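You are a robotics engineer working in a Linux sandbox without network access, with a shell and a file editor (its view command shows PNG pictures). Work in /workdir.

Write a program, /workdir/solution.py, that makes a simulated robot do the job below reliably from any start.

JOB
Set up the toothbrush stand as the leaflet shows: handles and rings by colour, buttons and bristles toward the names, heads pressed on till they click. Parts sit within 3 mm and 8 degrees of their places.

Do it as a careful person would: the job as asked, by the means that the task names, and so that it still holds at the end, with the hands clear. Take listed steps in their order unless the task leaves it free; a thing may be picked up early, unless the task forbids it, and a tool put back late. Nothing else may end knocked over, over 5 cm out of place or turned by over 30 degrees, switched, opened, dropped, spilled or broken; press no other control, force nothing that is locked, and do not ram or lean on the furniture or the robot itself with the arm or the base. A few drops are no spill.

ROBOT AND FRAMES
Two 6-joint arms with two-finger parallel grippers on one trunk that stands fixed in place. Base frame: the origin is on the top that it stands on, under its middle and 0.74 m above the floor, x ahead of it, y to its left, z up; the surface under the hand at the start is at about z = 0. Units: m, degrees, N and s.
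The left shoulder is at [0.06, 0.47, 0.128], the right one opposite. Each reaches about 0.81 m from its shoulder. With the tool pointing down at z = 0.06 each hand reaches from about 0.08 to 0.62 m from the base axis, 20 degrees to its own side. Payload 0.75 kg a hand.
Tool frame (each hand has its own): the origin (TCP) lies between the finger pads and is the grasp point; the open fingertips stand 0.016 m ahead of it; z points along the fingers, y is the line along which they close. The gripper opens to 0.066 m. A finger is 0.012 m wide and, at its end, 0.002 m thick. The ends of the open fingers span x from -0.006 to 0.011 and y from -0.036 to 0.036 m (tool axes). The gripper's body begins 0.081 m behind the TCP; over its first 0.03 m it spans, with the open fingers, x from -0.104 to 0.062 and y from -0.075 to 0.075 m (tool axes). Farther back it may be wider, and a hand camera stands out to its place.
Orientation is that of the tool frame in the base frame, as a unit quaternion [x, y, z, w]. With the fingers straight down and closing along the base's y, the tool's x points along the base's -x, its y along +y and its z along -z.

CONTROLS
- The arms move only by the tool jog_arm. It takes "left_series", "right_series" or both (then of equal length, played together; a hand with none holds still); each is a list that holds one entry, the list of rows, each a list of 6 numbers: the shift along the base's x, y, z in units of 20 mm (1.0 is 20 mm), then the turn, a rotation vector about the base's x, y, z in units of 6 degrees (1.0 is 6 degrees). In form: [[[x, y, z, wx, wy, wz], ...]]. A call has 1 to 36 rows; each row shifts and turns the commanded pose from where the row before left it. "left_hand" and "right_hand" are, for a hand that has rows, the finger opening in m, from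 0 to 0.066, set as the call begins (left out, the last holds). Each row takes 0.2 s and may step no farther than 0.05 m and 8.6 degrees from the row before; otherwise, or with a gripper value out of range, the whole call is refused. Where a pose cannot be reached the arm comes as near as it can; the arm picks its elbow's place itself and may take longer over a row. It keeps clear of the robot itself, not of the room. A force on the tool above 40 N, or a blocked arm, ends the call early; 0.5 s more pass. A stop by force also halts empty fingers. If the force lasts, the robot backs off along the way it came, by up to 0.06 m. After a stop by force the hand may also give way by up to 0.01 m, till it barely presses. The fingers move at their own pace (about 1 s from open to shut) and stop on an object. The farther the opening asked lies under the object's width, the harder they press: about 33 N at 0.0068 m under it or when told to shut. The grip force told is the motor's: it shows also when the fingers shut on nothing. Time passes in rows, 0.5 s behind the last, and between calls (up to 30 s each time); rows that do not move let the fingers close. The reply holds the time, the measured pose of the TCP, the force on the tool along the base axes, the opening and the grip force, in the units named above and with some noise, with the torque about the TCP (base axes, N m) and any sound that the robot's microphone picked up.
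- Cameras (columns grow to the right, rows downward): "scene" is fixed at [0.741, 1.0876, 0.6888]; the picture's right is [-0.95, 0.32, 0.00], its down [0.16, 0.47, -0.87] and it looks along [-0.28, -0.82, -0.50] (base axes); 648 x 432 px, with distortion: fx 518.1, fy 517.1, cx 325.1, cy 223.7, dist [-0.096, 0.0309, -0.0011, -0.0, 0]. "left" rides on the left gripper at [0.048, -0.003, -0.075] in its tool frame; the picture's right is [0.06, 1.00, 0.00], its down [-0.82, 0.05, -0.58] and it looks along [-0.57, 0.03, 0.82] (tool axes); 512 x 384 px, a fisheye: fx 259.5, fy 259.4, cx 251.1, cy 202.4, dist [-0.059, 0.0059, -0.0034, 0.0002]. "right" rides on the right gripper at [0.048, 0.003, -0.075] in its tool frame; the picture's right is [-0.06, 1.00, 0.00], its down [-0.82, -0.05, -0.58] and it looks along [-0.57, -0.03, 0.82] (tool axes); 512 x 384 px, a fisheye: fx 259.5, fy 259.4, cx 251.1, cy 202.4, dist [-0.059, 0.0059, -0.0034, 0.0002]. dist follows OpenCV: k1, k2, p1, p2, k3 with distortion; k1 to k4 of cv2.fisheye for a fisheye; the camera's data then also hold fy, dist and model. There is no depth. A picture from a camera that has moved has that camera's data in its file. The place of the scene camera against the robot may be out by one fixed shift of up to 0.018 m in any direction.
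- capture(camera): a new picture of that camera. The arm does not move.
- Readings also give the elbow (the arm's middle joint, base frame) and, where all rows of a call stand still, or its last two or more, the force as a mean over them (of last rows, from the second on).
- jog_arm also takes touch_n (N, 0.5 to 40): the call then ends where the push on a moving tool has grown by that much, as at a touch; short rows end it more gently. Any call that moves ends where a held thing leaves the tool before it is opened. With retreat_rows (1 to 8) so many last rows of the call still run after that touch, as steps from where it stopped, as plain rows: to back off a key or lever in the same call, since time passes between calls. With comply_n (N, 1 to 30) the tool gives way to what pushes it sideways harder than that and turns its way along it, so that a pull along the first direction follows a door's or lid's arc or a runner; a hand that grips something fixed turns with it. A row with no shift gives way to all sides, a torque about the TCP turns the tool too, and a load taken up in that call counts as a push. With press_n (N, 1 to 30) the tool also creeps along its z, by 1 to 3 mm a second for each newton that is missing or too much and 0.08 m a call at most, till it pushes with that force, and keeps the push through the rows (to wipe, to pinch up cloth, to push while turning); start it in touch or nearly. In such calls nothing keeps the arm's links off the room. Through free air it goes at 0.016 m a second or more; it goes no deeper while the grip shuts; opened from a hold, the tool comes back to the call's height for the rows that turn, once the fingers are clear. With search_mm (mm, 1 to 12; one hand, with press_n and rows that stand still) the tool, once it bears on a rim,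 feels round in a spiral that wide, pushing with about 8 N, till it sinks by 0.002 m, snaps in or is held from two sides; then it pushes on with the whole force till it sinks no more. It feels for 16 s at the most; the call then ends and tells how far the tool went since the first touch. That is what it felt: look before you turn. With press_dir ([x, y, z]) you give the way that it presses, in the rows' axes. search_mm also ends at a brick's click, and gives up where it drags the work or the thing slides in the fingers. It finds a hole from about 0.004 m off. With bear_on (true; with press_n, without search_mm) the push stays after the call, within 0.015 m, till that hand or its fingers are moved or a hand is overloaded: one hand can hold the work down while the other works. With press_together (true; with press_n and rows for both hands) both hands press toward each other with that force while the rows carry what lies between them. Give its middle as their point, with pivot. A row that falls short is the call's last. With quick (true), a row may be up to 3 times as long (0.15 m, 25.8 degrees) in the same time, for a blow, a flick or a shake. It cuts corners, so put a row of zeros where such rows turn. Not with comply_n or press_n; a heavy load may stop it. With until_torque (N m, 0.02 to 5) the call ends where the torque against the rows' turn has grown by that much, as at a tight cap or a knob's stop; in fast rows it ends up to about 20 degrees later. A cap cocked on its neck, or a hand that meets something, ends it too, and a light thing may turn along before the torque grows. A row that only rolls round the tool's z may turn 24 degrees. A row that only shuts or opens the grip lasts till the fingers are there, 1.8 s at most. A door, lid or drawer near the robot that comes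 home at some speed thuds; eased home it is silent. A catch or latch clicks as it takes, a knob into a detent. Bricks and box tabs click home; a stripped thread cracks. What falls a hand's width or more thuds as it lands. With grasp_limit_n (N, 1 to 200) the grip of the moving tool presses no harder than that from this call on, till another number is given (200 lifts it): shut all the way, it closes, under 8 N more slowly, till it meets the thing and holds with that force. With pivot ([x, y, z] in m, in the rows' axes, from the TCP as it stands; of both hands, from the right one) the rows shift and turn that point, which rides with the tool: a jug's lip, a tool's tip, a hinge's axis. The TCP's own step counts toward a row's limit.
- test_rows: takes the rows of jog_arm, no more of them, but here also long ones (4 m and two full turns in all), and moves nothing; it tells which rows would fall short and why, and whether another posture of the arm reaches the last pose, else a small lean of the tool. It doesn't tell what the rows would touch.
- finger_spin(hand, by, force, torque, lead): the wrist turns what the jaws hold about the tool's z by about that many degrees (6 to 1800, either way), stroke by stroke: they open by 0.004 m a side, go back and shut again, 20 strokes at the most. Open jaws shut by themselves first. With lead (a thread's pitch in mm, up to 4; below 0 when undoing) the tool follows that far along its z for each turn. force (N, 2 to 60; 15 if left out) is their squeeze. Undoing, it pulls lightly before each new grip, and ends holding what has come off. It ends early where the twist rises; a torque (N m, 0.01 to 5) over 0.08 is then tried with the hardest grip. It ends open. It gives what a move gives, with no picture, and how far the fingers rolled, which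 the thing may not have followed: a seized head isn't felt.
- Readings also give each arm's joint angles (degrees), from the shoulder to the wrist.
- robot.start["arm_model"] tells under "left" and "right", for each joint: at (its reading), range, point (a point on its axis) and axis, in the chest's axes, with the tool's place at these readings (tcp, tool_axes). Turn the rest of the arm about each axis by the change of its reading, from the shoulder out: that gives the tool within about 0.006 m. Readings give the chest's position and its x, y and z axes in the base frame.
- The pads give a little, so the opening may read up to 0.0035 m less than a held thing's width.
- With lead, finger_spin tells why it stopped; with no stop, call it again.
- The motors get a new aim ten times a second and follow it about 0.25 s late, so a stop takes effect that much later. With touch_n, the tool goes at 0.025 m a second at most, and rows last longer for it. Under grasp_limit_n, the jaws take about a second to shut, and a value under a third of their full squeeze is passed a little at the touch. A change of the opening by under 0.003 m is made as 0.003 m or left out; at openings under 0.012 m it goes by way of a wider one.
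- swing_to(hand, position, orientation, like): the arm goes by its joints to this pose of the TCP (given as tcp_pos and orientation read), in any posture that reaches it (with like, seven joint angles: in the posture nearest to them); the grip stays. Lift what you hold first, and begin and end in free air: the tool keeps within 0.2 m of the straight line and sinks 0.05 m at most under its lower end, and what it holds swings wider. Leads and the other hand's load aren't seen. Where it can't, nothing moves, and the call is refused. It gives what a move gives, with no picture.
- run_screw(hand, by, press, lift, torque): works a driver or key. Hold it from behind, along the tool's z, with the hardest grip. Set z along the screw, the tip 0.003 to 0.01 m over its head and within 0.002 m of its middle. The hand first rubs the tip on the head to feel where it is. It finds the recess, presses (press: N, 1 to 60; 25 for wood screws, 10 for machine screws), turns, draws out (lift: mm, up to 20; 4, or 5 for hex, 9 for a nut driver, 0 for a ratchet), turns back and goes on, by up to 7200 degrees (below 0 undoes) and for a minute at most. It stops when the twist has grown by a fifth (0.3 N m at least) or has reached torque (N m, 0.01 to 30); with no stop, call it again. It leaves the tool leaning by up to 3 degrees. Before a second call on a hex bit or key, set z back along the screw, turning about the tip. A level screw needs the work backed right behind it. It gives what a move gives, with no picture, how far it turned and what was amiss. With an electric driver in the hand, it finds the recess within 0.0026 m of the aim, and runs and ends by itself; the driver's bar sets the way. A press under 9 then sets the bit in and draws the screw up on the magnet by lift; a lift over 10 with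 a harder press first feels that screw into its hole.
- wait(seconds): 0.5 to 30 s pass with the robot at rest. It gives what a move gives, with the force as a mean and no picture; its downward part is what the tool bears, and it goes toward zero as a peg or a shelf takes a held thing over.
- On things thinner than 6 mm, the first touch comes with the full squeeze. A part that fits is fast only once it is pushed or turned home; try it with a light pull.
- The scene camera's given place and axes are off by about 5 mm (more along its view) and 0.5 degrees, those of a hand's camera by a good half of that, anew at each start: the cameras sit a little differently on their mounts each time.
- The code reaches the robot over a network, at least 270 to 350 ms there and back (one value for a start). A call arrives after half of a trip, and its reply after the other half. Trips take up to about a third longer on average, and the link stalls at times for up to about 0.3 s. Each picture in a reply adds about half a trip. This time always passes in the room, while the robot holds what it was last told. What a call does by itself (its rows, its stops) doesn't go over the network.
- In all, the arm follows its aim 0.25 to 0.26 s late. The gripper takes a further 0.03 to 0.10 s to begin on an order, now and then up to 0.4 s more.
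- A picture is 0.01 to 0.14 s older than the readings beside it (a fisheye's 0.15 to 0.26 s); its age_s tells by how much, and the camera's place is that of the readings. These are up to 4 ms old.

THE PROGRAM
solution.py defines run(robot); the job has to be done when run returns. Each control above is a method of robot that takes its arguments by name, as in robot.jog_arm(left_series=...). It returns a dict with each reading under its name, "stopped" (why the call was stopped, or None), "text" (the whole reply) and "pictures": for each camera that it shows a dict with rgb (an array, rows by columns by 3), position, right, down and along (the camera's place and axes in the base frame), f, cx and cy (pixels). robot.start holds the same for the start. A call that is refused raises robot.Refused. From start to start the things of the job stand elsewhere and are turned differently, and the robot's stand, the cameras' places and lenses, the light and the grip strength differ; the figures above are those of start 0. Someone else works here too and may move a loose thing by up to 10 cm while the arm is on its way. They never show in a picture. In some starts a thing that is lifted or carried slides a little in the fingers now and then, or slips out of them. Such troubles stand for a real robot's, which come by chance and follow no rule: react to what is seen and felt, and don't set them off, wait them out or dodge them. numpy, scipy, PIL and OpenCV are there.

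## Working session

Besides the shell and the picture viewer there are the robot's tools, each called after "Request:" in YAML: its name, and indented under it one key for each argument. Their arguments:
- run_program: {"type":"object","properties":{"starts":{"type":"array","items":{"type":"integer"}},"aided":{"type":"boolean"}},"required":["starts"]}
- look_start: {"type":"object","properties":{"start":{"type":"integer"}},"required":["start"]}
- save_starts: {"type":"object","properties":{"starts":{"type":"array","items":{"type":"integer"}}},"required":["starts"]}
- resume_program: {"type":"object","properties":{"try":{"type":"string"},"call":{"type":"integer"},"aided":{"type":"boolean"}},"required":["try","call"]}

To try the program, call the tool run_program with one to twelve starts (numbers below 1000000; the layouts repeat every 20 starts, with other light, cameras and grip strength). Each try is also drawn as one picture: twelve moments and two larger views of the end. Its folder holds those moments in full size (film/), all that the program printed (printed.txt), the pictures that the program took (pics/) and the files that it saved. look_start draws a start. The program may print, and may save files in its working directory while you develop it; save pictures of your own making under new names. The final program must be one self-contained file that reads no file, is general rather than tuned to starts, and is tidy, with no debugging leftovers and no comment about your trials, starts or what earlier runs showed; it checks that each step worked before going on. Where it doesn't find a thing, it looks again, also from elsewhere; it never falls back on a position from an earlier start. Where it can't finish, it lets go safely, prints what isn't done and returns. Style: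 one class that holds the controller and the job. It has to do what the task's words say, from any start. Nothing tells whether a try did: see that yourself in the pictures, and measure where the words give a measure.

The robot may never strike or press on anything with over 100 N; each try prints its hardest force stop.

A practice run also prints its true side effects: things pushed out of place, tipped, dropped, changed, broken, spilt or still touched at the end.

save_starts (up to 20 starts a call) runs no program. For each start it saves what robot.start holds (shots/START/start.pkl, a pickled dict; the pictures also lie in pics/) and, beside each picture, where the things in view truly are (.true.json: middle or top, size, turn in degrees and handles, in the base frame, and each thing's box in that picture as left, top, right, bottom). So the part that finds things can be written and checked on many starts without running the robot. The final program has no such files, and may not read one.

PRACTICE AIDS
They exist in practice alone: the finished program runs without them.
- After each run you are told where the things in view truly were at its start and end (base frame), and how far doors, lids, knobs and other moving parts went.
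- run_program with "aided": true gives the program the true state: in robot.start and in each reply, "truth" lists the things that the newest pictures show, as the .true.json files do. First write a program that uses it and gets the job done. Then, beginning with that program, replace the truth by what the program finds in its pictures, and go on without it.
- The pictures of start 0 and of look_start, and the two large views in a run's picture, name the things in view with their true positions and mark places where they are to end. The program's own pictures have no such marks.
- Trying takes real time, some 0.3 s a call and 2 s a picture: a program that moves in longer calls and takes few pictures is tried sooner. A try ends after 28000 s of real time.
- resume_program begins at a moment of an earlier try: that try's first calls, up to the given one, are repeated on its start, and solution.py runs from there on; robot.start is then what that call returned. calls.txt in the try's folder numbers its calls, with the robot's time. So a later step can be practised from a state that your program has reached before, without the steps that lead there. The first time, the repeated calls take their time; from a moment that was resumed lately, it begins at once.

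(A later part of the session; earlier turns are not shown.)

```bash
cd /workdir && wc -l src/*.py dev/* && cat src/10_base.py src/27_grips.py
```

```text
   226 src/10_base.py
   237 src/20_shapes.py
    90 src/25_colours.py
    50 src/27_grips.py
   384 src/30_filter.py
   314 src/40_finding.py
   220 src/50_motion.py
    78 src/55_looking.py
   161 src/57_tracking.py
   103 src/60_planning.py
   175 src/70_handling.py
    55 src/80_job.py
    50 dev/aid.py
     3 dev/build.sh
    14 dev/cal1.py
    45 dev/cal2.py
     8 dev/calls.py
   135 dev/exp1.py
    30 dev/exp2.py
    65 dev/exp3.py
    19 dev/exp4.py
    47 dev/fing.py
    47 dev/g13.py
    81 dev/geo.py
    89 dev/helpers.py
    13 dev/kin0.py
    80 dev/layouts.pkl
    91 dev/lib.py
    36 dev/lib0.py
    21 dev/maps.py
    19 dev/mont.py
    18 dev/plot.py
    10 dev/shots.py
    19 dev/srv.py
    70 dev/standfit.py
     5 dev/sub.py
    15 dev/t_button.py
    17 dev/t_head.py
    29 dev/t_plan.py
    21 dev/t_survey.py
     3 dev/tr.sh
    78 dev/trace.py
  3271 total
"""Sets up the family toothbrush stand: handles, rings, heads and cup, in the leaflet's order."""
from types import SimpleNamespace as Record

import cv2
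import numpy as np
from scipy import ndimage
from scipy.spatial import ConvexHull
from scipy.spatial.transform import Rotation

DEG = np.pi / 180
UP = np.array([0.0, 0.0, 1.0])
HANDS = ('left', 'right')
OTHER = {'left': 'right', 'right': 'left'}
OPEN = 0.066


class Setback(Exception):
    """A step did not work out and may be tried anew."""


# ---------------------------------------------------------------- poses

def unit(v):
    return v / np.maximum(np.linalg.norm(v, axis=-1, keepdims=True), 1e-12)


def turn(w):
    """Rotation matrix of a rotation vector."""
    return cv2.Rodrigues(np.asarray(w, float))[0]


def turn_of(R):
    """Rotation vector of a rotation matrix."""
    return Rotation.from_matrix(R).as_rotvec()


def about(axis, angle):
    """Rotation matrices about a coordinate axis, for one angle or many."""
    angle = np.asarray(angle, float)
    i, j = (axis + 1) % 3, (axis + 2) % 3
    R = np.zeros(angle.shape + (3, 3))
    R[..., axis, axis] = 1
    R[..., i, i] = R[..., j, j] = np.cos(angle)
    R[..., j, i] = np.sin(angle)
    R[..., i, j] = -R[..., j, i]
    return R


def pose(p=(0, 0, 0), R=np.eye(3)):
    """Homogeneous matrices of places and rotations."""
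    p, R = np.asarray(p, float), np.asarray(R, float)
    T = np.zeros(np.broadcast_shapes(p.shape[:-1], R.shape[:-2]) + (4, 4))
    T[..., :3, :3], T[..., :3, 3], T[..., 3, 3] = R, p, 1
    return T


def inverse(T):
    R = np.swapaxes(T[..., :3, :3], -1, -2)
    return pose(-(R @ T[..., :3, 3:])[..., 0], R)


def carry(T, points):
    return np.asarray(points, float) @ np.swapaxes(T[..., :3, :3], -1, -2) + (
        T[..., None, :3, 3] if T.ndim > 2 else T[:3, 3])


def shifted(T, d):
    T = T.copy()
    T[..., :3, 3] += d
    return T


def nudged(T, d):
    """The pose shifted by d[:3] and turned about its own origin by d[3:]."""
    return pose(T[:3, 3] + d[:3], turn(d[3:]) @ T[:3, :3])


def gap(A, B):
    """The nudge that takes pose A to pose B."""
    return np.r_[B[:3, 3] - A[:3, 3], turn_of(B[:3, :3] @ A[:3, :3].T)]


def upright(p, yaw=0.0):
    return pose(p, about(2, yaw))


def yaw_of(T):
    return np.arctan2(T[1, 0] - T[0, 1], T[0, 0] + T[1, 1])


def tilt_of(T):
    return np.arccos(np.clip(T[2, 2], -1, 1))


def wrap(a):
    return (a + np.pi) % (2 * np.pi) - np.pi


def hand_axes(heading, pitch):
    """Tool axes with the fingers down, leant by pitch toward heading; the camera looks that way."""
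    return about(2, heading) @ about(1, np.pi - np.asarray(pitch))


# ---------------------------------------------------------------- the arms

SHOULDER = {'left': np.array([0.06, 0.47, 0.128]), 'right': np.array([0.06, -0.47, 0.128])}
JOINT_SIGNS = {'left': np.array([-1, 1, 1, -1, 1, -1]), 'right': np.ones(6)}
JOINT_RANGE = np.array([[-175, -104, 2, -175, -105, -175], [175, 70, 178, 175, 126, 175]]) * DEG
UPPER_ARM = np.array([0.05955, 0.0, 0.3])
FOREARM = 0.3
WRIST = 0.1998


def chain(hand, q):
    """Tool pose, elbow, wrist and the six joint axes at joint angles q (one set or many)."""
    q = np.asarray(q, float)
    waist = about(2, q[..., 0])
    elbow = SHOULDER[hand] + waist @ about(1, q[..., 1]) @ UPPER_ARM
    forearm = waist @ about(1, q[..., 1] + q[..., 2])
    wrist = elbow + FOREARM * forearm[..., 2]
    rolled = forearm @ about(2, q[..., 3])
    R = rolled @ about(1, q[..., 4]) @ about(2, q[..., 5])
    axes = np.stack([waist[..., 2], waist[..., 1], waist[..., 1],
                     forearm[..., 2], rolled[..., 1], R[..., 2]], -2)
    return pose(wrist + WRIST * R[..., 2], R), elbow, wrist, axes


def forward(hand, q):
    return chain(hand, q)[0]


def jacobian(hand, q):
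    T, elbow, wrist, axes = chain(hand, q)
    pivots = np.array([SHOULDER[hand], SHOULDER[hand], elbow, wrist, wrist, wrist])
    return np.vstack([np.cross(axes, T[:3, 3] - pivots).T, axes.T])


def backward(hand, T, bend=1):
    """Joint angles for tool poses, with the wrist bent to the given side; NaN beyond reach."""
    w = T[..., :3, 3] - WRIST * T[..., :3, 2] - SHOULDER[hand]
    upper, offset = np.linalg.norm(UPPER_ARM), np.arctan2(UPPER_ARM[0], UPPER_ARM[2])
    d = np.linalg.norm(w, axis=-1)
    d = np.where((d < upper + FOREARM) & (d > 0.02), d, np.nan)
    waist = np.arctan2(w[..., 1], w[..., 0])
    shoulder = (np.arctan2(np.hypot(w[..., 0], w[..., 1]), w[..., 2]) - offset
                - np.arccos((upper ** 2 + d * d - FOREARM ** 2) / (2 * upper * d)))
    elbow = offset + np.pi - np.arccos((upper ** 2 + FOREARM ** 2 - d * d) / (2 * upper * FOREARM))
    M = np.swapaxes(about(2, waist) @ about(1, shoulder + elbow), -1, -2) @ T[..., :3, :3]
    return np.stack([waist, shoulder, elbow,
                     np.arctan2(bend * M[..., 1, 2], bend * M[..., 0, 2]),
                     bend * np.arccos(np.clip(M[..., 2, 2], -1, 1)),
                     np.arctan2(bend * M[..., 2, 1], -bend * M[..., 2, 0])], -1)


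def joints_near(hand, T, q, firmness=1e-4):
    """Joint angles that reach pose T from the posture q; damped where the arm is singular."""
    weight = np.array([1, 1, 1, 0.15, 0.15, 0.15])
    for _ in range(5):
        J = jacobian(hand, q) * weight[:, None]
        miss = gap(forward(hand, q), T) * weight
        q = q + np.linalg.solve(J.T @ J + firmness ** 2 * np.eye(6), J.T @ miss)
    return q


def weight_torque(hand, q):
    """The torque of the arm's own weight about each joint."""
    T, elbow, wrist, axes = chain(hand, q)
    base = SHOULDER[hand]
    masses = np.array([0.79, 0.32, 0.41, 0.115, 0.9])
    centres = np.array([base + 0.65 * (elbow - base), elbow + 0.35 * (wrist - elbow),
                        elbow + 0.85 * (wrist - elbow), wrist + 0.045 * T[:3, 2],
                        wrist + T[:3, :3] @ [-0.012, 0, 0.085]])
    borne = np.triu(np.ones((6, 5)), -1) * masses
    pivots = np.array([base, base, elbow, wrist, wrist, wrist])
    moments = borne @ centres - borne.sum(1)[:, None] * pivots
    return (axes * np.cross(moments, -9.81 * UP)).sum(1)


# ---------------------------------------------------------------- cameras

def pixels(view, X):
    """Pixels of points given in the camera's axes."""
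    X = np.asarray(X, float)
    k = view.dist
    if view.fisheye:
        r = np.maximum(np.hypot(X[..., 0], X[..., 1]), 1e-12)
        t = np.minimum(np.arctan2(r, X[..., 2]), 1.5)
        s = t * t
        m = X[..., :2] * (t * (1 + s * (k[0] + s * (k[1] + s * (k[2] + s * k[3])))) / r)[..., None]
    else:
        m = np.clip(X[..., :2] / np.maximum(X[..., 2:], 1e-3), -1.5, 1.5)
        x, y = m[..., 0], m[..., 1]
        s = x * x + y * y
        m = m * (1 + s * (k[0] + s * (k[1] + s * k[4])))[..., None] + np.stack(
            [2 * k[2] * x * y + k[3] * (s + 2 * x * x), k[2] * (s + 2 * y * y) + 2 * k[3] * x * y], -1)
    return m * view.focal + view.centre


def project(view, points):
    return pixels(view, carry(inverse(view.T), points))


def rays(view, uv):
    """Directions, in base axes, in which these pixels look."""
    goal = (np.asarray(uv, float) - view.centre) / view.focal
    m = goal.copy()
    for _ in range(8):
        t = np.maximum(np.linalg.norm(m, axis=-1, keepdims=True), 1e-9)
        X = np.concatenate([m * np.sin(t) / t, np.cos(t)] if view.fisheye else [m, np.ones_like(t)], -1)
        m += goal - (pixels(view, X) - view.centre) / view.focal
    return unit(X) @ view.T[:3, :3].T


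def on_level(view, uv, z):
    """Where the rays of these pixels meet the level z."""
    d, eye = rays(view, uv), view.T[:3, 3]
    return eye + d * ((z - eye[2]) / np.minimum(d[..., 2], -1e-3))[..., None]


def sample(image, uv):
    """Bilinear samples of an image at pixels of any array shape; zero outside."""
    flat = np.asarray(uv, np.float32).reshape(-1, 2)
    grid = np.zeros((-(-max(len(flat), 1) // 512) * 512, 2), np.float32)
    grid[:len(flat)] = flat
    found = cv2.remap(image, grid.reshape(-1, 512, 2), None, cv2.INTER_LINEAR)
    return found.reshape((len(grid),) + image.shape[2:])[:len(flat)].reshape(np.shape(uv)[:-1] + image.shape[2:])


# ---------------------------------------------------------------- ways to hold the parts

# For each grip: its height on the part, the width there, the step of its headings round the part,
# its pitches against the part's axis, and what speaks against it.
GRIPS = {'handle': [(0.088, 0.028, 15, range(-60, 91, 15), 0)],
         'ring': [(0.004, 0.018, 15, range(-90, 91, 10), 0)],
         'head': [(0.066, 0.011, 180, range(-60, 81, 10), 0), (0.03, 0.0086, 15, (-60, -45, -30, 30, 45, 60, 75), 0.7)],
         'cup': [(0.058, 0.052, 15, range(-60, 76, 15), 0)]}
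OPENING = {'handle': 0.040, 'ring': 0.030, 'head': 0.030, 'cup': OPEN}
SQUEEZE = {'handle': 200, 'ring': 200, 'head': 200, 'cup': 12}
BEST_PITCH = {'handle': 15 * DEG, 'ring': 5 * DEG, 'head': 10 * DEG, 'cup': 15 * DEG}
# How far over its seat a part first has to fit, and how far it may slide when pushed lightly.
ENTRY = {'handle': 0.020, 'ring': 0.008, 'head': SHAFT_TOP - HEAD_SEAT, 'cup': 0.020}
PLAY = {'handle': 0.0005, 'ring': 0.0012, 'head': 0.0018, 'cup': 0.001}
HOVER = 0.045
FACED = ('handle', 'head')
SPINS = upright(np.zeros(3), np.arange(0, 360, 15) * DEG)
RING_FLIPPED = pose(RING_HEIGHT * UP, about(0, np.pi))


def lowest(kind, T):
    """The height of a round part's lowest point."""
    radius, z = PROFILES[kind].T
    return T[2, 3] + (z * T[2, 2] - radius * np.sin(tilt_of(T))).min()


def grasps(kind, T):
    """Tool poses in the frame of a part that rests at T, with their widths and what speaks against them."""
    rows, lying = [], tilt_of(T) > 15 * DEG
    for height, width, step, pitches, against in GRIPS[kind]:
        headings = np.arctan2(T[2, 1], T[2, 0]) + np.array([0, np.pi]) if lying else np.arange(90, 450, step) * DEG
        rows += [(height, width, heading, pitch * DEG, against) for heading in headings for pitch in pitches
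                 if not (lying and step == 180)]
    height, width, heading, pitch, against = np.array(rows).T
    R = hand_axes(heading, pitch)
    depth = 0.004 + 0.005 * np.abs(np.sin(pitch)) * (kind != 'ring')
    tools = T @ pose(height[:, None] * UP - R @ PAD + depth[:, None] * R[..., 2], R)
    tips = carry(tools, PAD + np.array([[-0.005, 0, 0], [0.005, 0, 0]]))[..., 2].min(1)
    tools = shifted(tools, np.maximum(lowest(kind, T) + 0.001 - tips, 0)[:, None] * UP)
    return inverse(T) @ tools, width, against + 0.3 * np.abs(pitch - BEST_PITCH[kind]) + 0.25 * (pitch < 0) * (kind != 'ring')


def leaning(kind, G):
    """How a part leans as it is put on the table with grasps G: a ring falls flat from there by itself."""
    fingers = G[:, :3, 2]
    lean = np.clip(np.arccos(-fingers[:, 2:].clip(-1, 1)) - 45 * DEG, 0, 45 * DEG) * (kind == 'ring')
    R = Rotation.from_rotvec(lean * unit(np.cross(UP, fingers))).as_matrix()
    return pose((0.009 * np.sin(lean) + 0.004 * np.cos(lean)) * UP - 0.004 * R[..., 2], R)
```

```bash
cd /workdir && cat src/20_shapes.py src/25_colours.py
```

```text
# ---------------------------------------------------------------- the parts
# A part's frame has its origin in the middle of its foot and z along its axis.
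# Buttons, bristles and the names on the stand face its -y.

COLOURS = ('teal', 'blue', 'pink', 'yellow')
HOLE_X = np.array([-0.125, -0.070, -0.015, 0.040, 0.112])
HOLE_RADIUS = np.array([0.0144, 0.0144, 0.0144, 0.0144, 0.0244])
HOLE_FLOOR = 0.010
SLABS = {'stand': np.array([0.32, 0.08, 0.03]), 'block': np.array([0.056, 0.25, 0.024]),
         'board': np.array([0.11, 0.25, 0.012])}
SHOULDER_Z = 0.118
SHAFT_TOP = 0.148
BUTTON_Z = 0.081
RING_HEIGHT = 0.008
HEAD_SEAT = 0.1285

# Profiles (radius, height) of the round parts, walked with the material on the left.
PROFILES = {kind: np.array(profile) / 1000 for kind, profile in {
    'handle': [[0, 0], [14, 0], [14, 97.7], [9.55, 117.8], [4.75, 117.8], [4.75, 125.8], [1.9, 125.8], [1.9, 146.8],
               [1.1, 148], [0, 148]],
    'ring': [[5.9, 0], [9, 0], [9, 8], [5.9, 8], [5.9, 0]],
    'head': [[0, 0], [6.55, 0], [6.55, 6.3], [3.25, 41], [2.83, 56], [0, 56]],
    'cup': [[0, 0], [23.5, 0], [27, 75], [25, 75], [22, 4], [0, 4]]}.items()}
# The plate and the bristles of a head, as boxes with rounded edges: middle, half size, rounding.
BRUSH = [(np.array([0, 0, 68]) / 1000, np.array([5.45, 2.7, 12]) / 1000, 0.0016),
         (np.array([0, -6.5, 68]) / 1000, np.array([4.7, 5, 10.35]) / 1000, 0.0005)]

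# Edges of a finger that stand out in the hand camera; y counts outward from half the opening.
FINGER_EDGES = np.array([[[7.0, 0, 15.5], [-0.3, 0, 15.5]], [[-2.3, 0.2, 13.5], [-25.1, 6.6, -48.6]],
                         [[9.0, 3.6, 11.9], [16.4, 19.9, -25.5]]]) / 1000
FINGER_HULLS = [np.array(hull) / 1000 for hull in (
    [[8.3, 0, 15.5], [-1.6, 0, 15.5], [8.3, 2, 15.5], [-30, 7.5, -60], [19, 26, -39], [19, 6, -42], [-20, 35, -60]],
    [[19, 6, -42], [29, 7, -50], [29, 24, -50], [19, 30, -40], [29, 7, -60], [29, 40, -66], [-22, 8, -64],
     [-22, 8, -80], [29, 7, -80], [29, 45, -80]])]
PAD = np.array([0.0033, 0.0, 0.0155])


def stroke(a, b, step):
    """Points about a step apart along a straight edge, with its direction."""
    a, b = np.asarray(a, float), np.asarray(b, float)
    n = int(np.clip(np.linalg.norm(b - a) / step, 2, 40))
    return a + (b - a) * ((np.arange(n) + 0.5) / n)[:, None], np.tile(unit(b - a), (n, 1))


def hoop(radius, z, step):
    """Points about a step apart round a circle on the z axis, with their radial directions."""
    n = int(np.clip(2 * np.pi * radius / step, 10, 48))
    a = (np.arange(n) + 0.5) * 2 * np.pi / n
    radial = np.c_[np.cos(a), np.sin(a), 0 * a]
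    return radius * radial + z * UP, radial


def gather(pieces):
    """Joins (points, directions, outward directions, kind of edge) into one outline."""
    if not pieces:
        return np.zeros((0, 3)), np.zeros((0, 3)), np.zeros((0, 3)), np.zeros(0)
    return tuple(np.concatenate([np.broadcast_to(p[i], p[0].shape if i < 3 else len(p[0])) for p in pieces])
                 for i in range(4))


def inside_profile(profile, points):
    """Whether points lie within the round part with this profile."""
    r, z = np.hypot(points[..., 0], points[..., 1]), points[..., 2]
    inside = np.zeros(r.shape, bool)
    for (r0, z0), (r1, z1) in zip(profile[:-1], profile[1:]):
        if z0 != z1:
            inside ^= ((z0 > z) != (z1 > z)) & (r < r0 + (z - z0) * (r1 - r0) / (z1 - z0))
    return inside


def round_outline(profile, eye, step, creases=()):
    """The outline of a round part seen from eye: kind 1 for its silhouette, 0 for a crease."""
    edge = np.diff(profile, axis=0)
    normals = unit(np.c_[edge[:, 1], -edge[:, 0]])
    distance, bearing = max(np.hypot(eye[0], eye[1]), 1e-6), np.arctan2(eye[1], eye[0])
    pieces = []
    for i, (nr, nz) in enumerate(normals):
        (r0, z0), (r1, z1) = profile[i], profile[i + 1]
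        grazing = (nr * r0 - nz * (eye[2] - z0)) / (nr * distance) if nr > 0.5 else 2
        for side in (-1, 1) if abs(grazing) < 0.97 else ():
            radial = about(2, bearing + side * np.arccos(grazing))[:, 0]
            pieces.append(stroke(r0 * radial + z0 * UP, r1 * radial + z1 * UP, step) + (nr * radial + nz * UP, 1))
        if r0 == 0:
            continue
        points, radial = hoop(r0, z0, step)
        faces = [n[0] * radial + n[1] * UP for n in (normals[i - 1], normals[i])]
        seen = [(face * unit(eye - points)).sum(1) > 0 for face in faces]
        convex = edge[i - 1, 0] * edge[i, 1] - edge[i - 1, 1] * edge[i, 0] > 0
        for kind, keep in ((1, (seen[0] != seen[1]) & convex), (0, seen[0] & seen[1] & (i in creases))):
            pieces.append((points[keep], np.cross(UP, radial[keep]), (faces[0] + faces[1])[keep], kind))
    return pieces


def box_outline(middle, half, rounding, eye, step):
    """The silhouette of a box with rounded edges."""
    core, pieces = half - rounding, []
    for i, j, k in ((0, 1, 2), (1, 2, 0), (2, 0, 1)):
        for sj, sk in ((-1, -1), (-1, 1), (1, -1), (1, 1)):
            along, out_j, out_k = np.eye(3)[[i, j, k]] * [[1], [sj], [sk]]
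            centre = middle + core * (out_j + out_k)
            if ((eye - centre) @ out_j > 0) != ((eye - centre) @ out_k > 0):
                outward = unit(np.cross(along, eye - centre))
                outward *= np.sign(outward @ (out_j + out_k))
                centre = centre + rounding * outward
                pieces.append(stroke(centre - core * along, centre + core * along, step) + (outward, 1))
    return pieces


def inside_part(kind, points):
    inside = inside_profile(PROFILES[kind], points)
    for middle, half, rounding in BRUSH if kind == 'head' else ():
        inside |= np.linalg.norm(np.maximum(np.abs(points - middle) - half + rounding, 0), axis=-1) < rounding
    return inside


def slab_outline(kind, eye, step):
    """The edges of a slab's top that show against the table, and the rims of the stand's holes."""
    size = SLABS[kind]
    corners = np.array([[-1, -1], [1, -1], [1, 1], [-1, 1]]) * size[:2] / 2
    pieces = []
    for a, b in zip(corners, np.roll(corners, -1, 0)):
        outward = np.r_[unit(a + b), 0]
        facing = outward @ (eye - np.r_[a, 0]) > 0
        z = 0 if facing and kind != 'stand' else size[2]
        pieces.append(stroke(np.r_[a, z], np.r_[b, z], step) + (outward, 0 if facing and kind == 'stand' else 1))
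    for x, radius in zip(HOLE_X, HOLE_RADIUS) if kind == 'stand' else ():
        points, radial = hoop(radius, size[2], step)
        pieces.append((points + [x, 0, 0], np.cross(UP, radial), -radial, 2))
    return gather(pieces)


def finger_outline(opening):
    pieces = []
    for side in (-1, 1):
        for (a, b), step, outward in zip(FINGER_EDGES, (0.001, 0.0025, 0.002), (UP, (-1, -1, 0), (1, 1, 0))):
            ends = (np.array([a, b]) + [0, opening / 2, 0]) * [1, side, 1]
            pieces.append(stroke(ends[0], ends[1], step) + (np.array(outward) * [1, side, 1], 3))
    return gather(pieces)


def outline(kind, eye, step):
    if kind in SLABS:
        return slab_outline(kind, eye, step)
    pieces = round_outline(PROFILES[kind], eye, step, {'handle': (4,), 'ring': (3,), 'cup': (3,)}.get(kind, ()))
    for box in BRUSH if kind == 'head' else ():
        pieces += box_outline(*box, eye, step)
    points, along, outward, kinds = gather(pieces)
    sight = unit(eye - points)[:, None] * np.r_[-np.geomspace(0.0008, 0.03, 10), np.geomspace(0.0008, 0.12, 16)][:, None]
    blocked = inside_part(kind, (points + 0.0002 * unit(outward))[:, None] + sight)
    clear = ~blocked[:, 10:].any(1) & ~(blocked[:, :10].any(1) & (kind == 'head'))
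    return points[clear], along[clear], outward[clear], kinds[clear]


def find_edges(image, uv, normals, reach, polarity):
    """How far along each normal the best edge lies, and how strong it is."""
    t = np.arange(-reach - 1.5, reach + 1.51, 0.5)
    across = normals[:, None, None] * t[:, None, None]
    beside = normals[:, None, None, ::-1] * [-1, 1] * np.array([-1, 0, 1])[:, None]
    slope = 2 * ndimage.gaussian_filter1d(sample(image, uv[:, None, None] + across + beside).mean(2),
                                          1.3, axis=1, order=1, mode='nearest')
    strength = np.linalg.norm(slope, axis=2) * (slope.sum(2) * polarity[:, None] >= 0)
    peak = np.zeros(strength.shape, bool)
    peak[:, 2:-2] = (strength[:, 2:-2] >= strength[:, 1:-3]) & (strength[:, 2:-2] > strength[:, 3:-1])
    i = np.argmax(np.sqrt(strength) * peak * np.exp(-0.5 * (t / reach) ** 2), 1).clip(1, len(t) - 2)
    k = np.arange(len(uv))
    a, b, c = strength[k, i - 1], strength[k, i], strength[k, i + 1]
    return t[i] + np.clip(0.25 * (a - c) / np.minimum(a - 2 * b + c, -1e-6), -0.5, 0.5), b * peak[k, i]


def lever(arm):
    """How a nudge about one point shows at another, arm away."""
    M = np.eye(6)
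    M[:3, 3:] = np.cross(arm, np.eye(3))
    return M


# ---------------------------------------------------------------- bulk, for keeping clear

FINGER_BALLS = np.array([[0.4, 2, 13.5, 2], [6.2, 2, 13.5, 2], [-1, 3.5, 7, 3], [6.8, 3.5, 7, 3],
                         [-3, 6, -2, 4.5], [7, 6, -2, 4.5], [-5.5, 9.5, -14, 6.5], [7, 9.5, -14, 6.5],
                         [-9, 13.5, -28, 9], [8, 13.5, -28, 9], [-12, 18, -44, 12], [11, 18, -44, 12],
                         [-14, 22, -62, 16], [14, 22, -60, 16]]) / 1000
BODY_BALLS = np.array([[x, y, -97, 20] for x in (-10, 10) for y in (-57, -30, 0, 30, 57)] + [
    [46, 0, -88, 20], [-82, 0, -106, 29], [-46, 0, -120, 22], [0, 0, -135, 36], [0, 0, -168, 35],
    [0, 0, -200, 36]]) / 1000
BASE_BALLS = np.array([[0, 0, -90, 75], [0, 0, -40, 62], [0, 0, 0, 55], [-130, 0, -100, 65]]) / 1000
PART_BALLS = {'handle': [[0, 0, z, 14] for z in range(14, 115, 16)] + [[0, 0, 128, 6], [0, 0, 138, 3], [0, 0, 147, 3]],
              'ring': [[4.5 * np.cos(a), 4.5 * np.sin(a), 4, 5] for a in np.arange(6) * np.pi / 3],
              'head': [[0, 0, 6, 6.5], [0, 0, 17, 6], [0, 0, 28, 5], [0, 0, 38, 4], [0, 0, 47, 4],
                       [0, -3, 61, 9], [0, -3, 72, 9]],
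              'cup': [[x, y, z, 14] for z in (14, 38, 62) for x, y in ((13, 0), (-13, 0), (0, 13), (0, -13),
                                                                      (9, 9), (-9, 9), (9, -9), (-9, -9))]}
PART_BALLS = {kind: np.array(balls) / 1000 for kind, balls in PART_BALLS.items()}
PEG_BALLS = np.array([[0.028, y, z, 0.003] for y in (-0.09, -0.03, 0.03, 0.09) for z in (0.018, 0.025)])
LEAFLET = np.array([[-0.21, -0.0965, 0], [0.21, -0.0965, 0], [0.21, 0.045, 0.265], [-0.21, 0.045, 0.265]])
LEAFLET_BULK = np.vstack([LEAFLET, LEAFLET[:2] * [1, -1, 1]])
POST_BALLS = np.array([[0, 0, 0.02, 0.047], [0, 0, 0.06, 0.042]] + [
    [-0.13 * t, 0, 0.07 + 0.53 * t, 0.026] for t in np.linspace(0.05, 1, 20)] + [[-0.1, 0, 0.8, 0.15]])


def tool_balls(opening):
    finger = FINGER_BALLS + [0, opening / 2, 0, 0]
    return np.vstack([finger, finger * [1, -1, 1, 1], BODY_BALLS])


def arm_balls(hand, q):
    """Centres of the balls (35 mm in radius) along the upper arm and the forearm."""
    q = np.asarray(q, float)
    _, elbow, wrist, _ = chain(hand, q)
    t = np.linspace(0, 1, 7)[:, None]
    rising = UPPER_ARM[2] * (about(2, q[..., 0]) @ about(1, q[..., 1]))[..., None, :, 2]
    return np.concatenate([SHOULDER[hand] + rising * t[2:],
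                           elbow[..., None, :] + (wrist - elbow)[..., None, :] * t[:-1]], -2)


def box_distance(points, T, half):
    d = np.abs(carry(inverse(T), points)) - half
    return np.linalg.norm(np.maximum(d, 0), axis=-1) + np.minimum(d.max(-1), 0)


def box_corners(half):
    return np.array([[x, y, z] for x in (-1, 1) for y in (-1, 1) for z in (0, 1)]) * half


def solid_distance(points, corners):
    """A close lower bound of the distance from the convex hull of these corners."""
    bevels = [v for v in np.ndindex(3, 3, 2) if v != (1, 1, 0)]
    normals = np.vstack([ConvexHull(corners).equations[:, :3], unit(np.array(bevels) - [1.0, 1, 0])])
    return (points @ normals.T - (corners @ normals.T).max(0)).max(-1)


def ball_distance(points, balls):
    flat = points.reshape(-1, 3)
    square = (flat * flat).sum(1)[:, None] - 2 * flat @ balls[:, :3].T + (balls[:, :3] ** 2).sum(1)
    return (np.sqrt(np.maximum(square, 0)) - balls[:, 3]).min(1).reshape(points.shape[:-1])


# ---------------------------------------------------------------- colours and rough matching

# Each colour is a stretch, from washed out to full, in (log red/green, log blue/green), counted from the table's.
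TABLE_BLUE = np.array([-0.16, 0.15])
HUES = {'table': [[-0.05, 0.05], [0.04, -0.05]], 'white': [[0.16, -0.16], [0.24, -0.28]],
        'wood': [[0.33, -0.42], [0.41, -0.58]], 'green': [[-0.01, -0.26], [-0.2, -0.48]],
        'teal': [[-0.26, -0.13], [-1.2, -0.12]], 'blue': [[-0.04, 0.23], [-0.35, 0.65]],
        'pink': [[0.36, -0.01], [0.85, 0.09]], 'yellow': [[0.3, -0.78], [0.36, -1.9]]}
HUE_OF = {'stand': 'white', 'leaflet': 'white', 'head': 'white', 'block': 'wood', 'board': 'wood', 'cup': 'green'}


def hue_charts():
    """For each colour, how much each cell of the colour plane belongs to it."""
    plane = np.stack(np.meshgrid(*[np.arange(-200, 200) / 100] * 2), -1)
    charts = []
    for a, b in np.array(list(HUES.values())):
        along = np.clip((plane - a) @ (b - a) / np.square(b - a).sum(), 0, 1)
        charts.append(-np.linalg.norm(plane - a - along[..., None] * (b - a), axis=-1) / 0.025)
    charts = np.exp(charts - np.max(charts, 0))
    return dict(zip(HUES, (charts / charts.sum(0)).astype(np.float32)))


HUE_CHARTS = hue_charts()


def probe_rows(sides, *ends):
    """Rows of (height, radius, margin inward, margin outward, angle round the line of sight)."""
    rows = [(*station, angle) for station in sides for angle in (0, 180)]
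    rows += [(*station, sign * angle) for station, sign in zip(ends, (-1, 1)) for angle in (35, 70, 110, 145)]
    return np.array(rows) * [0.001, 0.001, 0.001, 0.001, DEG]


PROBES = {'handle': probe_rows([(z, 14, 4, 4) for z in (8, 32, 50, 70, 85, 97)] + [(114, 10.3, 3, 3)],
                               (0, 14, 5, 4), (117, 9.5, 3, 4)),
          'ring': probe_rows([(1, 9, 1.7, 2), (7, 9, 1.7, 2)], (0, 9, 1.7, 2), (8, 9, 1.7, 2)),
          'head': probe_rows([(4, 6.5, 3, 3), (14, 5.8, 3, 3), (25, 4.8, 2.5, 3), (36, 3.7, 2.2, 3)], (0, 6.5, 3, 4)),
          'cup': probe_rows([(8, 24, 7, 6), (28, 25, 7, 6), (48, 26, 7, 6), (68, 27, 7, 6)], (0, 23.5, 7, 6), (75, 27, 7, 6))}
BRUSH_CORNERS = np.array([[x * side, y, z] for x, y in ((4.8, 2.2), (4.2, -11)) for side in (-1, 1) for z in (58, 78)]) / 1000
FOUND = {'stand': 0.55, 'leaflet': 0.4, 'board': 0.5, 'block': 0.4, 'cup': 0.45, 'handle': 0.4, 'ring': 0.42, 'head': 0.6}
LENGTH = {'handle': SHAFT_TOP, 'ring': RING_HEIGHT, 'head': 0.08, 'cup': 0.075}
SEATS = {'stand': np.c_[HOLE_X, np.zeros(5), np.full(5, HOLE_FLOOR)],
         'block': np.array([[0, y, 0.006] for y in (-0.09, -0.03, 0.03, 0.09)]),
         'board': np.array([[0.028, y, 0.012] for y in (-0.09, -0.03, 0.03, 0.09)])}


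def flat_probes(kind, eye, margin):
    """Pairs of points within and without the outline of a slab or the leaflet, seen from eyes in its frame."""
    size = SLABS.get(kind)
    corners = LEAFLET if size is None else np.array([[-1, -1, 2], [1, -1, 2], [1, 1, 2], [-1, 1, 2]]) * size / 2
    inner, outer = [], []
    for a, b, c in zip(corners, np.roll(corners, -1, 0), np.roll(corners, -2, 0)):
        points, outward = stroke(a, b, 0.035)[0], unit(b - c)
        facing = ((eye - a) @ outward > 0) * (size is not None)
        inner.append(points - margin * outward)
        outer.append(points + margin * outward - facing[:, None, None] * a[2] * UP)
    for x, radius in zip(HOLE_X, HOLE_RADIUS) if kind == 'stand' else ():
        radial = np.array([[1, 0, 0], [-1, 0, 0], [0, 1, 0], [0, -1, 0]])
        inner.append([x, 0, size[2]] + (radius + 0.006) * radial)
        outer.append(np.tile([x, 0, size[2]] + (radius - 0.007) * radial, (len(eye), 1, 1)))
    return np.vstack(inner), np.concatenate(outer, 1)


def probes(kind, T, view, widen):
    """Pairs of points just within and just without the outline that a view would show at poses T."""
    eye = view.T[:3, 3]
    if kind not in PROBES:
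        local = (inverse(T) @ np.r_[eye, 1])[:, :3]
        return [carry(T, points) for points in flat_probes(kind, local, (0.007 if kind in SLABS else 0.014) * widen)]
    z, radius, inward, outward, angle = PROBES[kind].T[..., None]
    axis = T[:, None, :3, 2]
    centres = T[:, None, :3, 3] + z * axis
    ray = centres - eye
    side = unit(np.cross(axis + 1e-4, ray))
    out = np.cos(angle) * side + np.sin(angle) * unit(np.cross(ray, side))
    rim = centres + radius * unit(out - axis * (out * axis).sum(-1, keepdims=True))
    pixel = np.linalg.norm(ray, axis=-1, keepdims=True) / view.focal[0]
    inner, outer = rim - inward * out, rim + (widen * outward + pixel) * out
    if kind == 'head':
        corners, angle = carry(T, BRUSH_CORNERS), np.arange(-45, 226, 27)[:, None] * DEG
        out = np.cos(angle) * side[:, :1] + np.sin(angle) * unit(np.cross(ray, side))[:, :1]
        rim = np.take_along_axis(corners, (out @ corners.swapaxes(1, 2)).argmax(2)[..., None], 1)
        inner = np.concatenate([inner, 0.8 * rim + 0.2 * corners.mean(1, keepdims=True)], 1)
        outer = np.concatenate([outer, rim + (widen * 0.002 + pixel[:, :1]) * out], 1)
    return inner, outer


def nudged_many(T, d):
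    return pose(T[:3, 3] + d[:, :3], Rotation.from_rotvec(d[:, 3:]).as_matrix() @ T[:3, :3])
```

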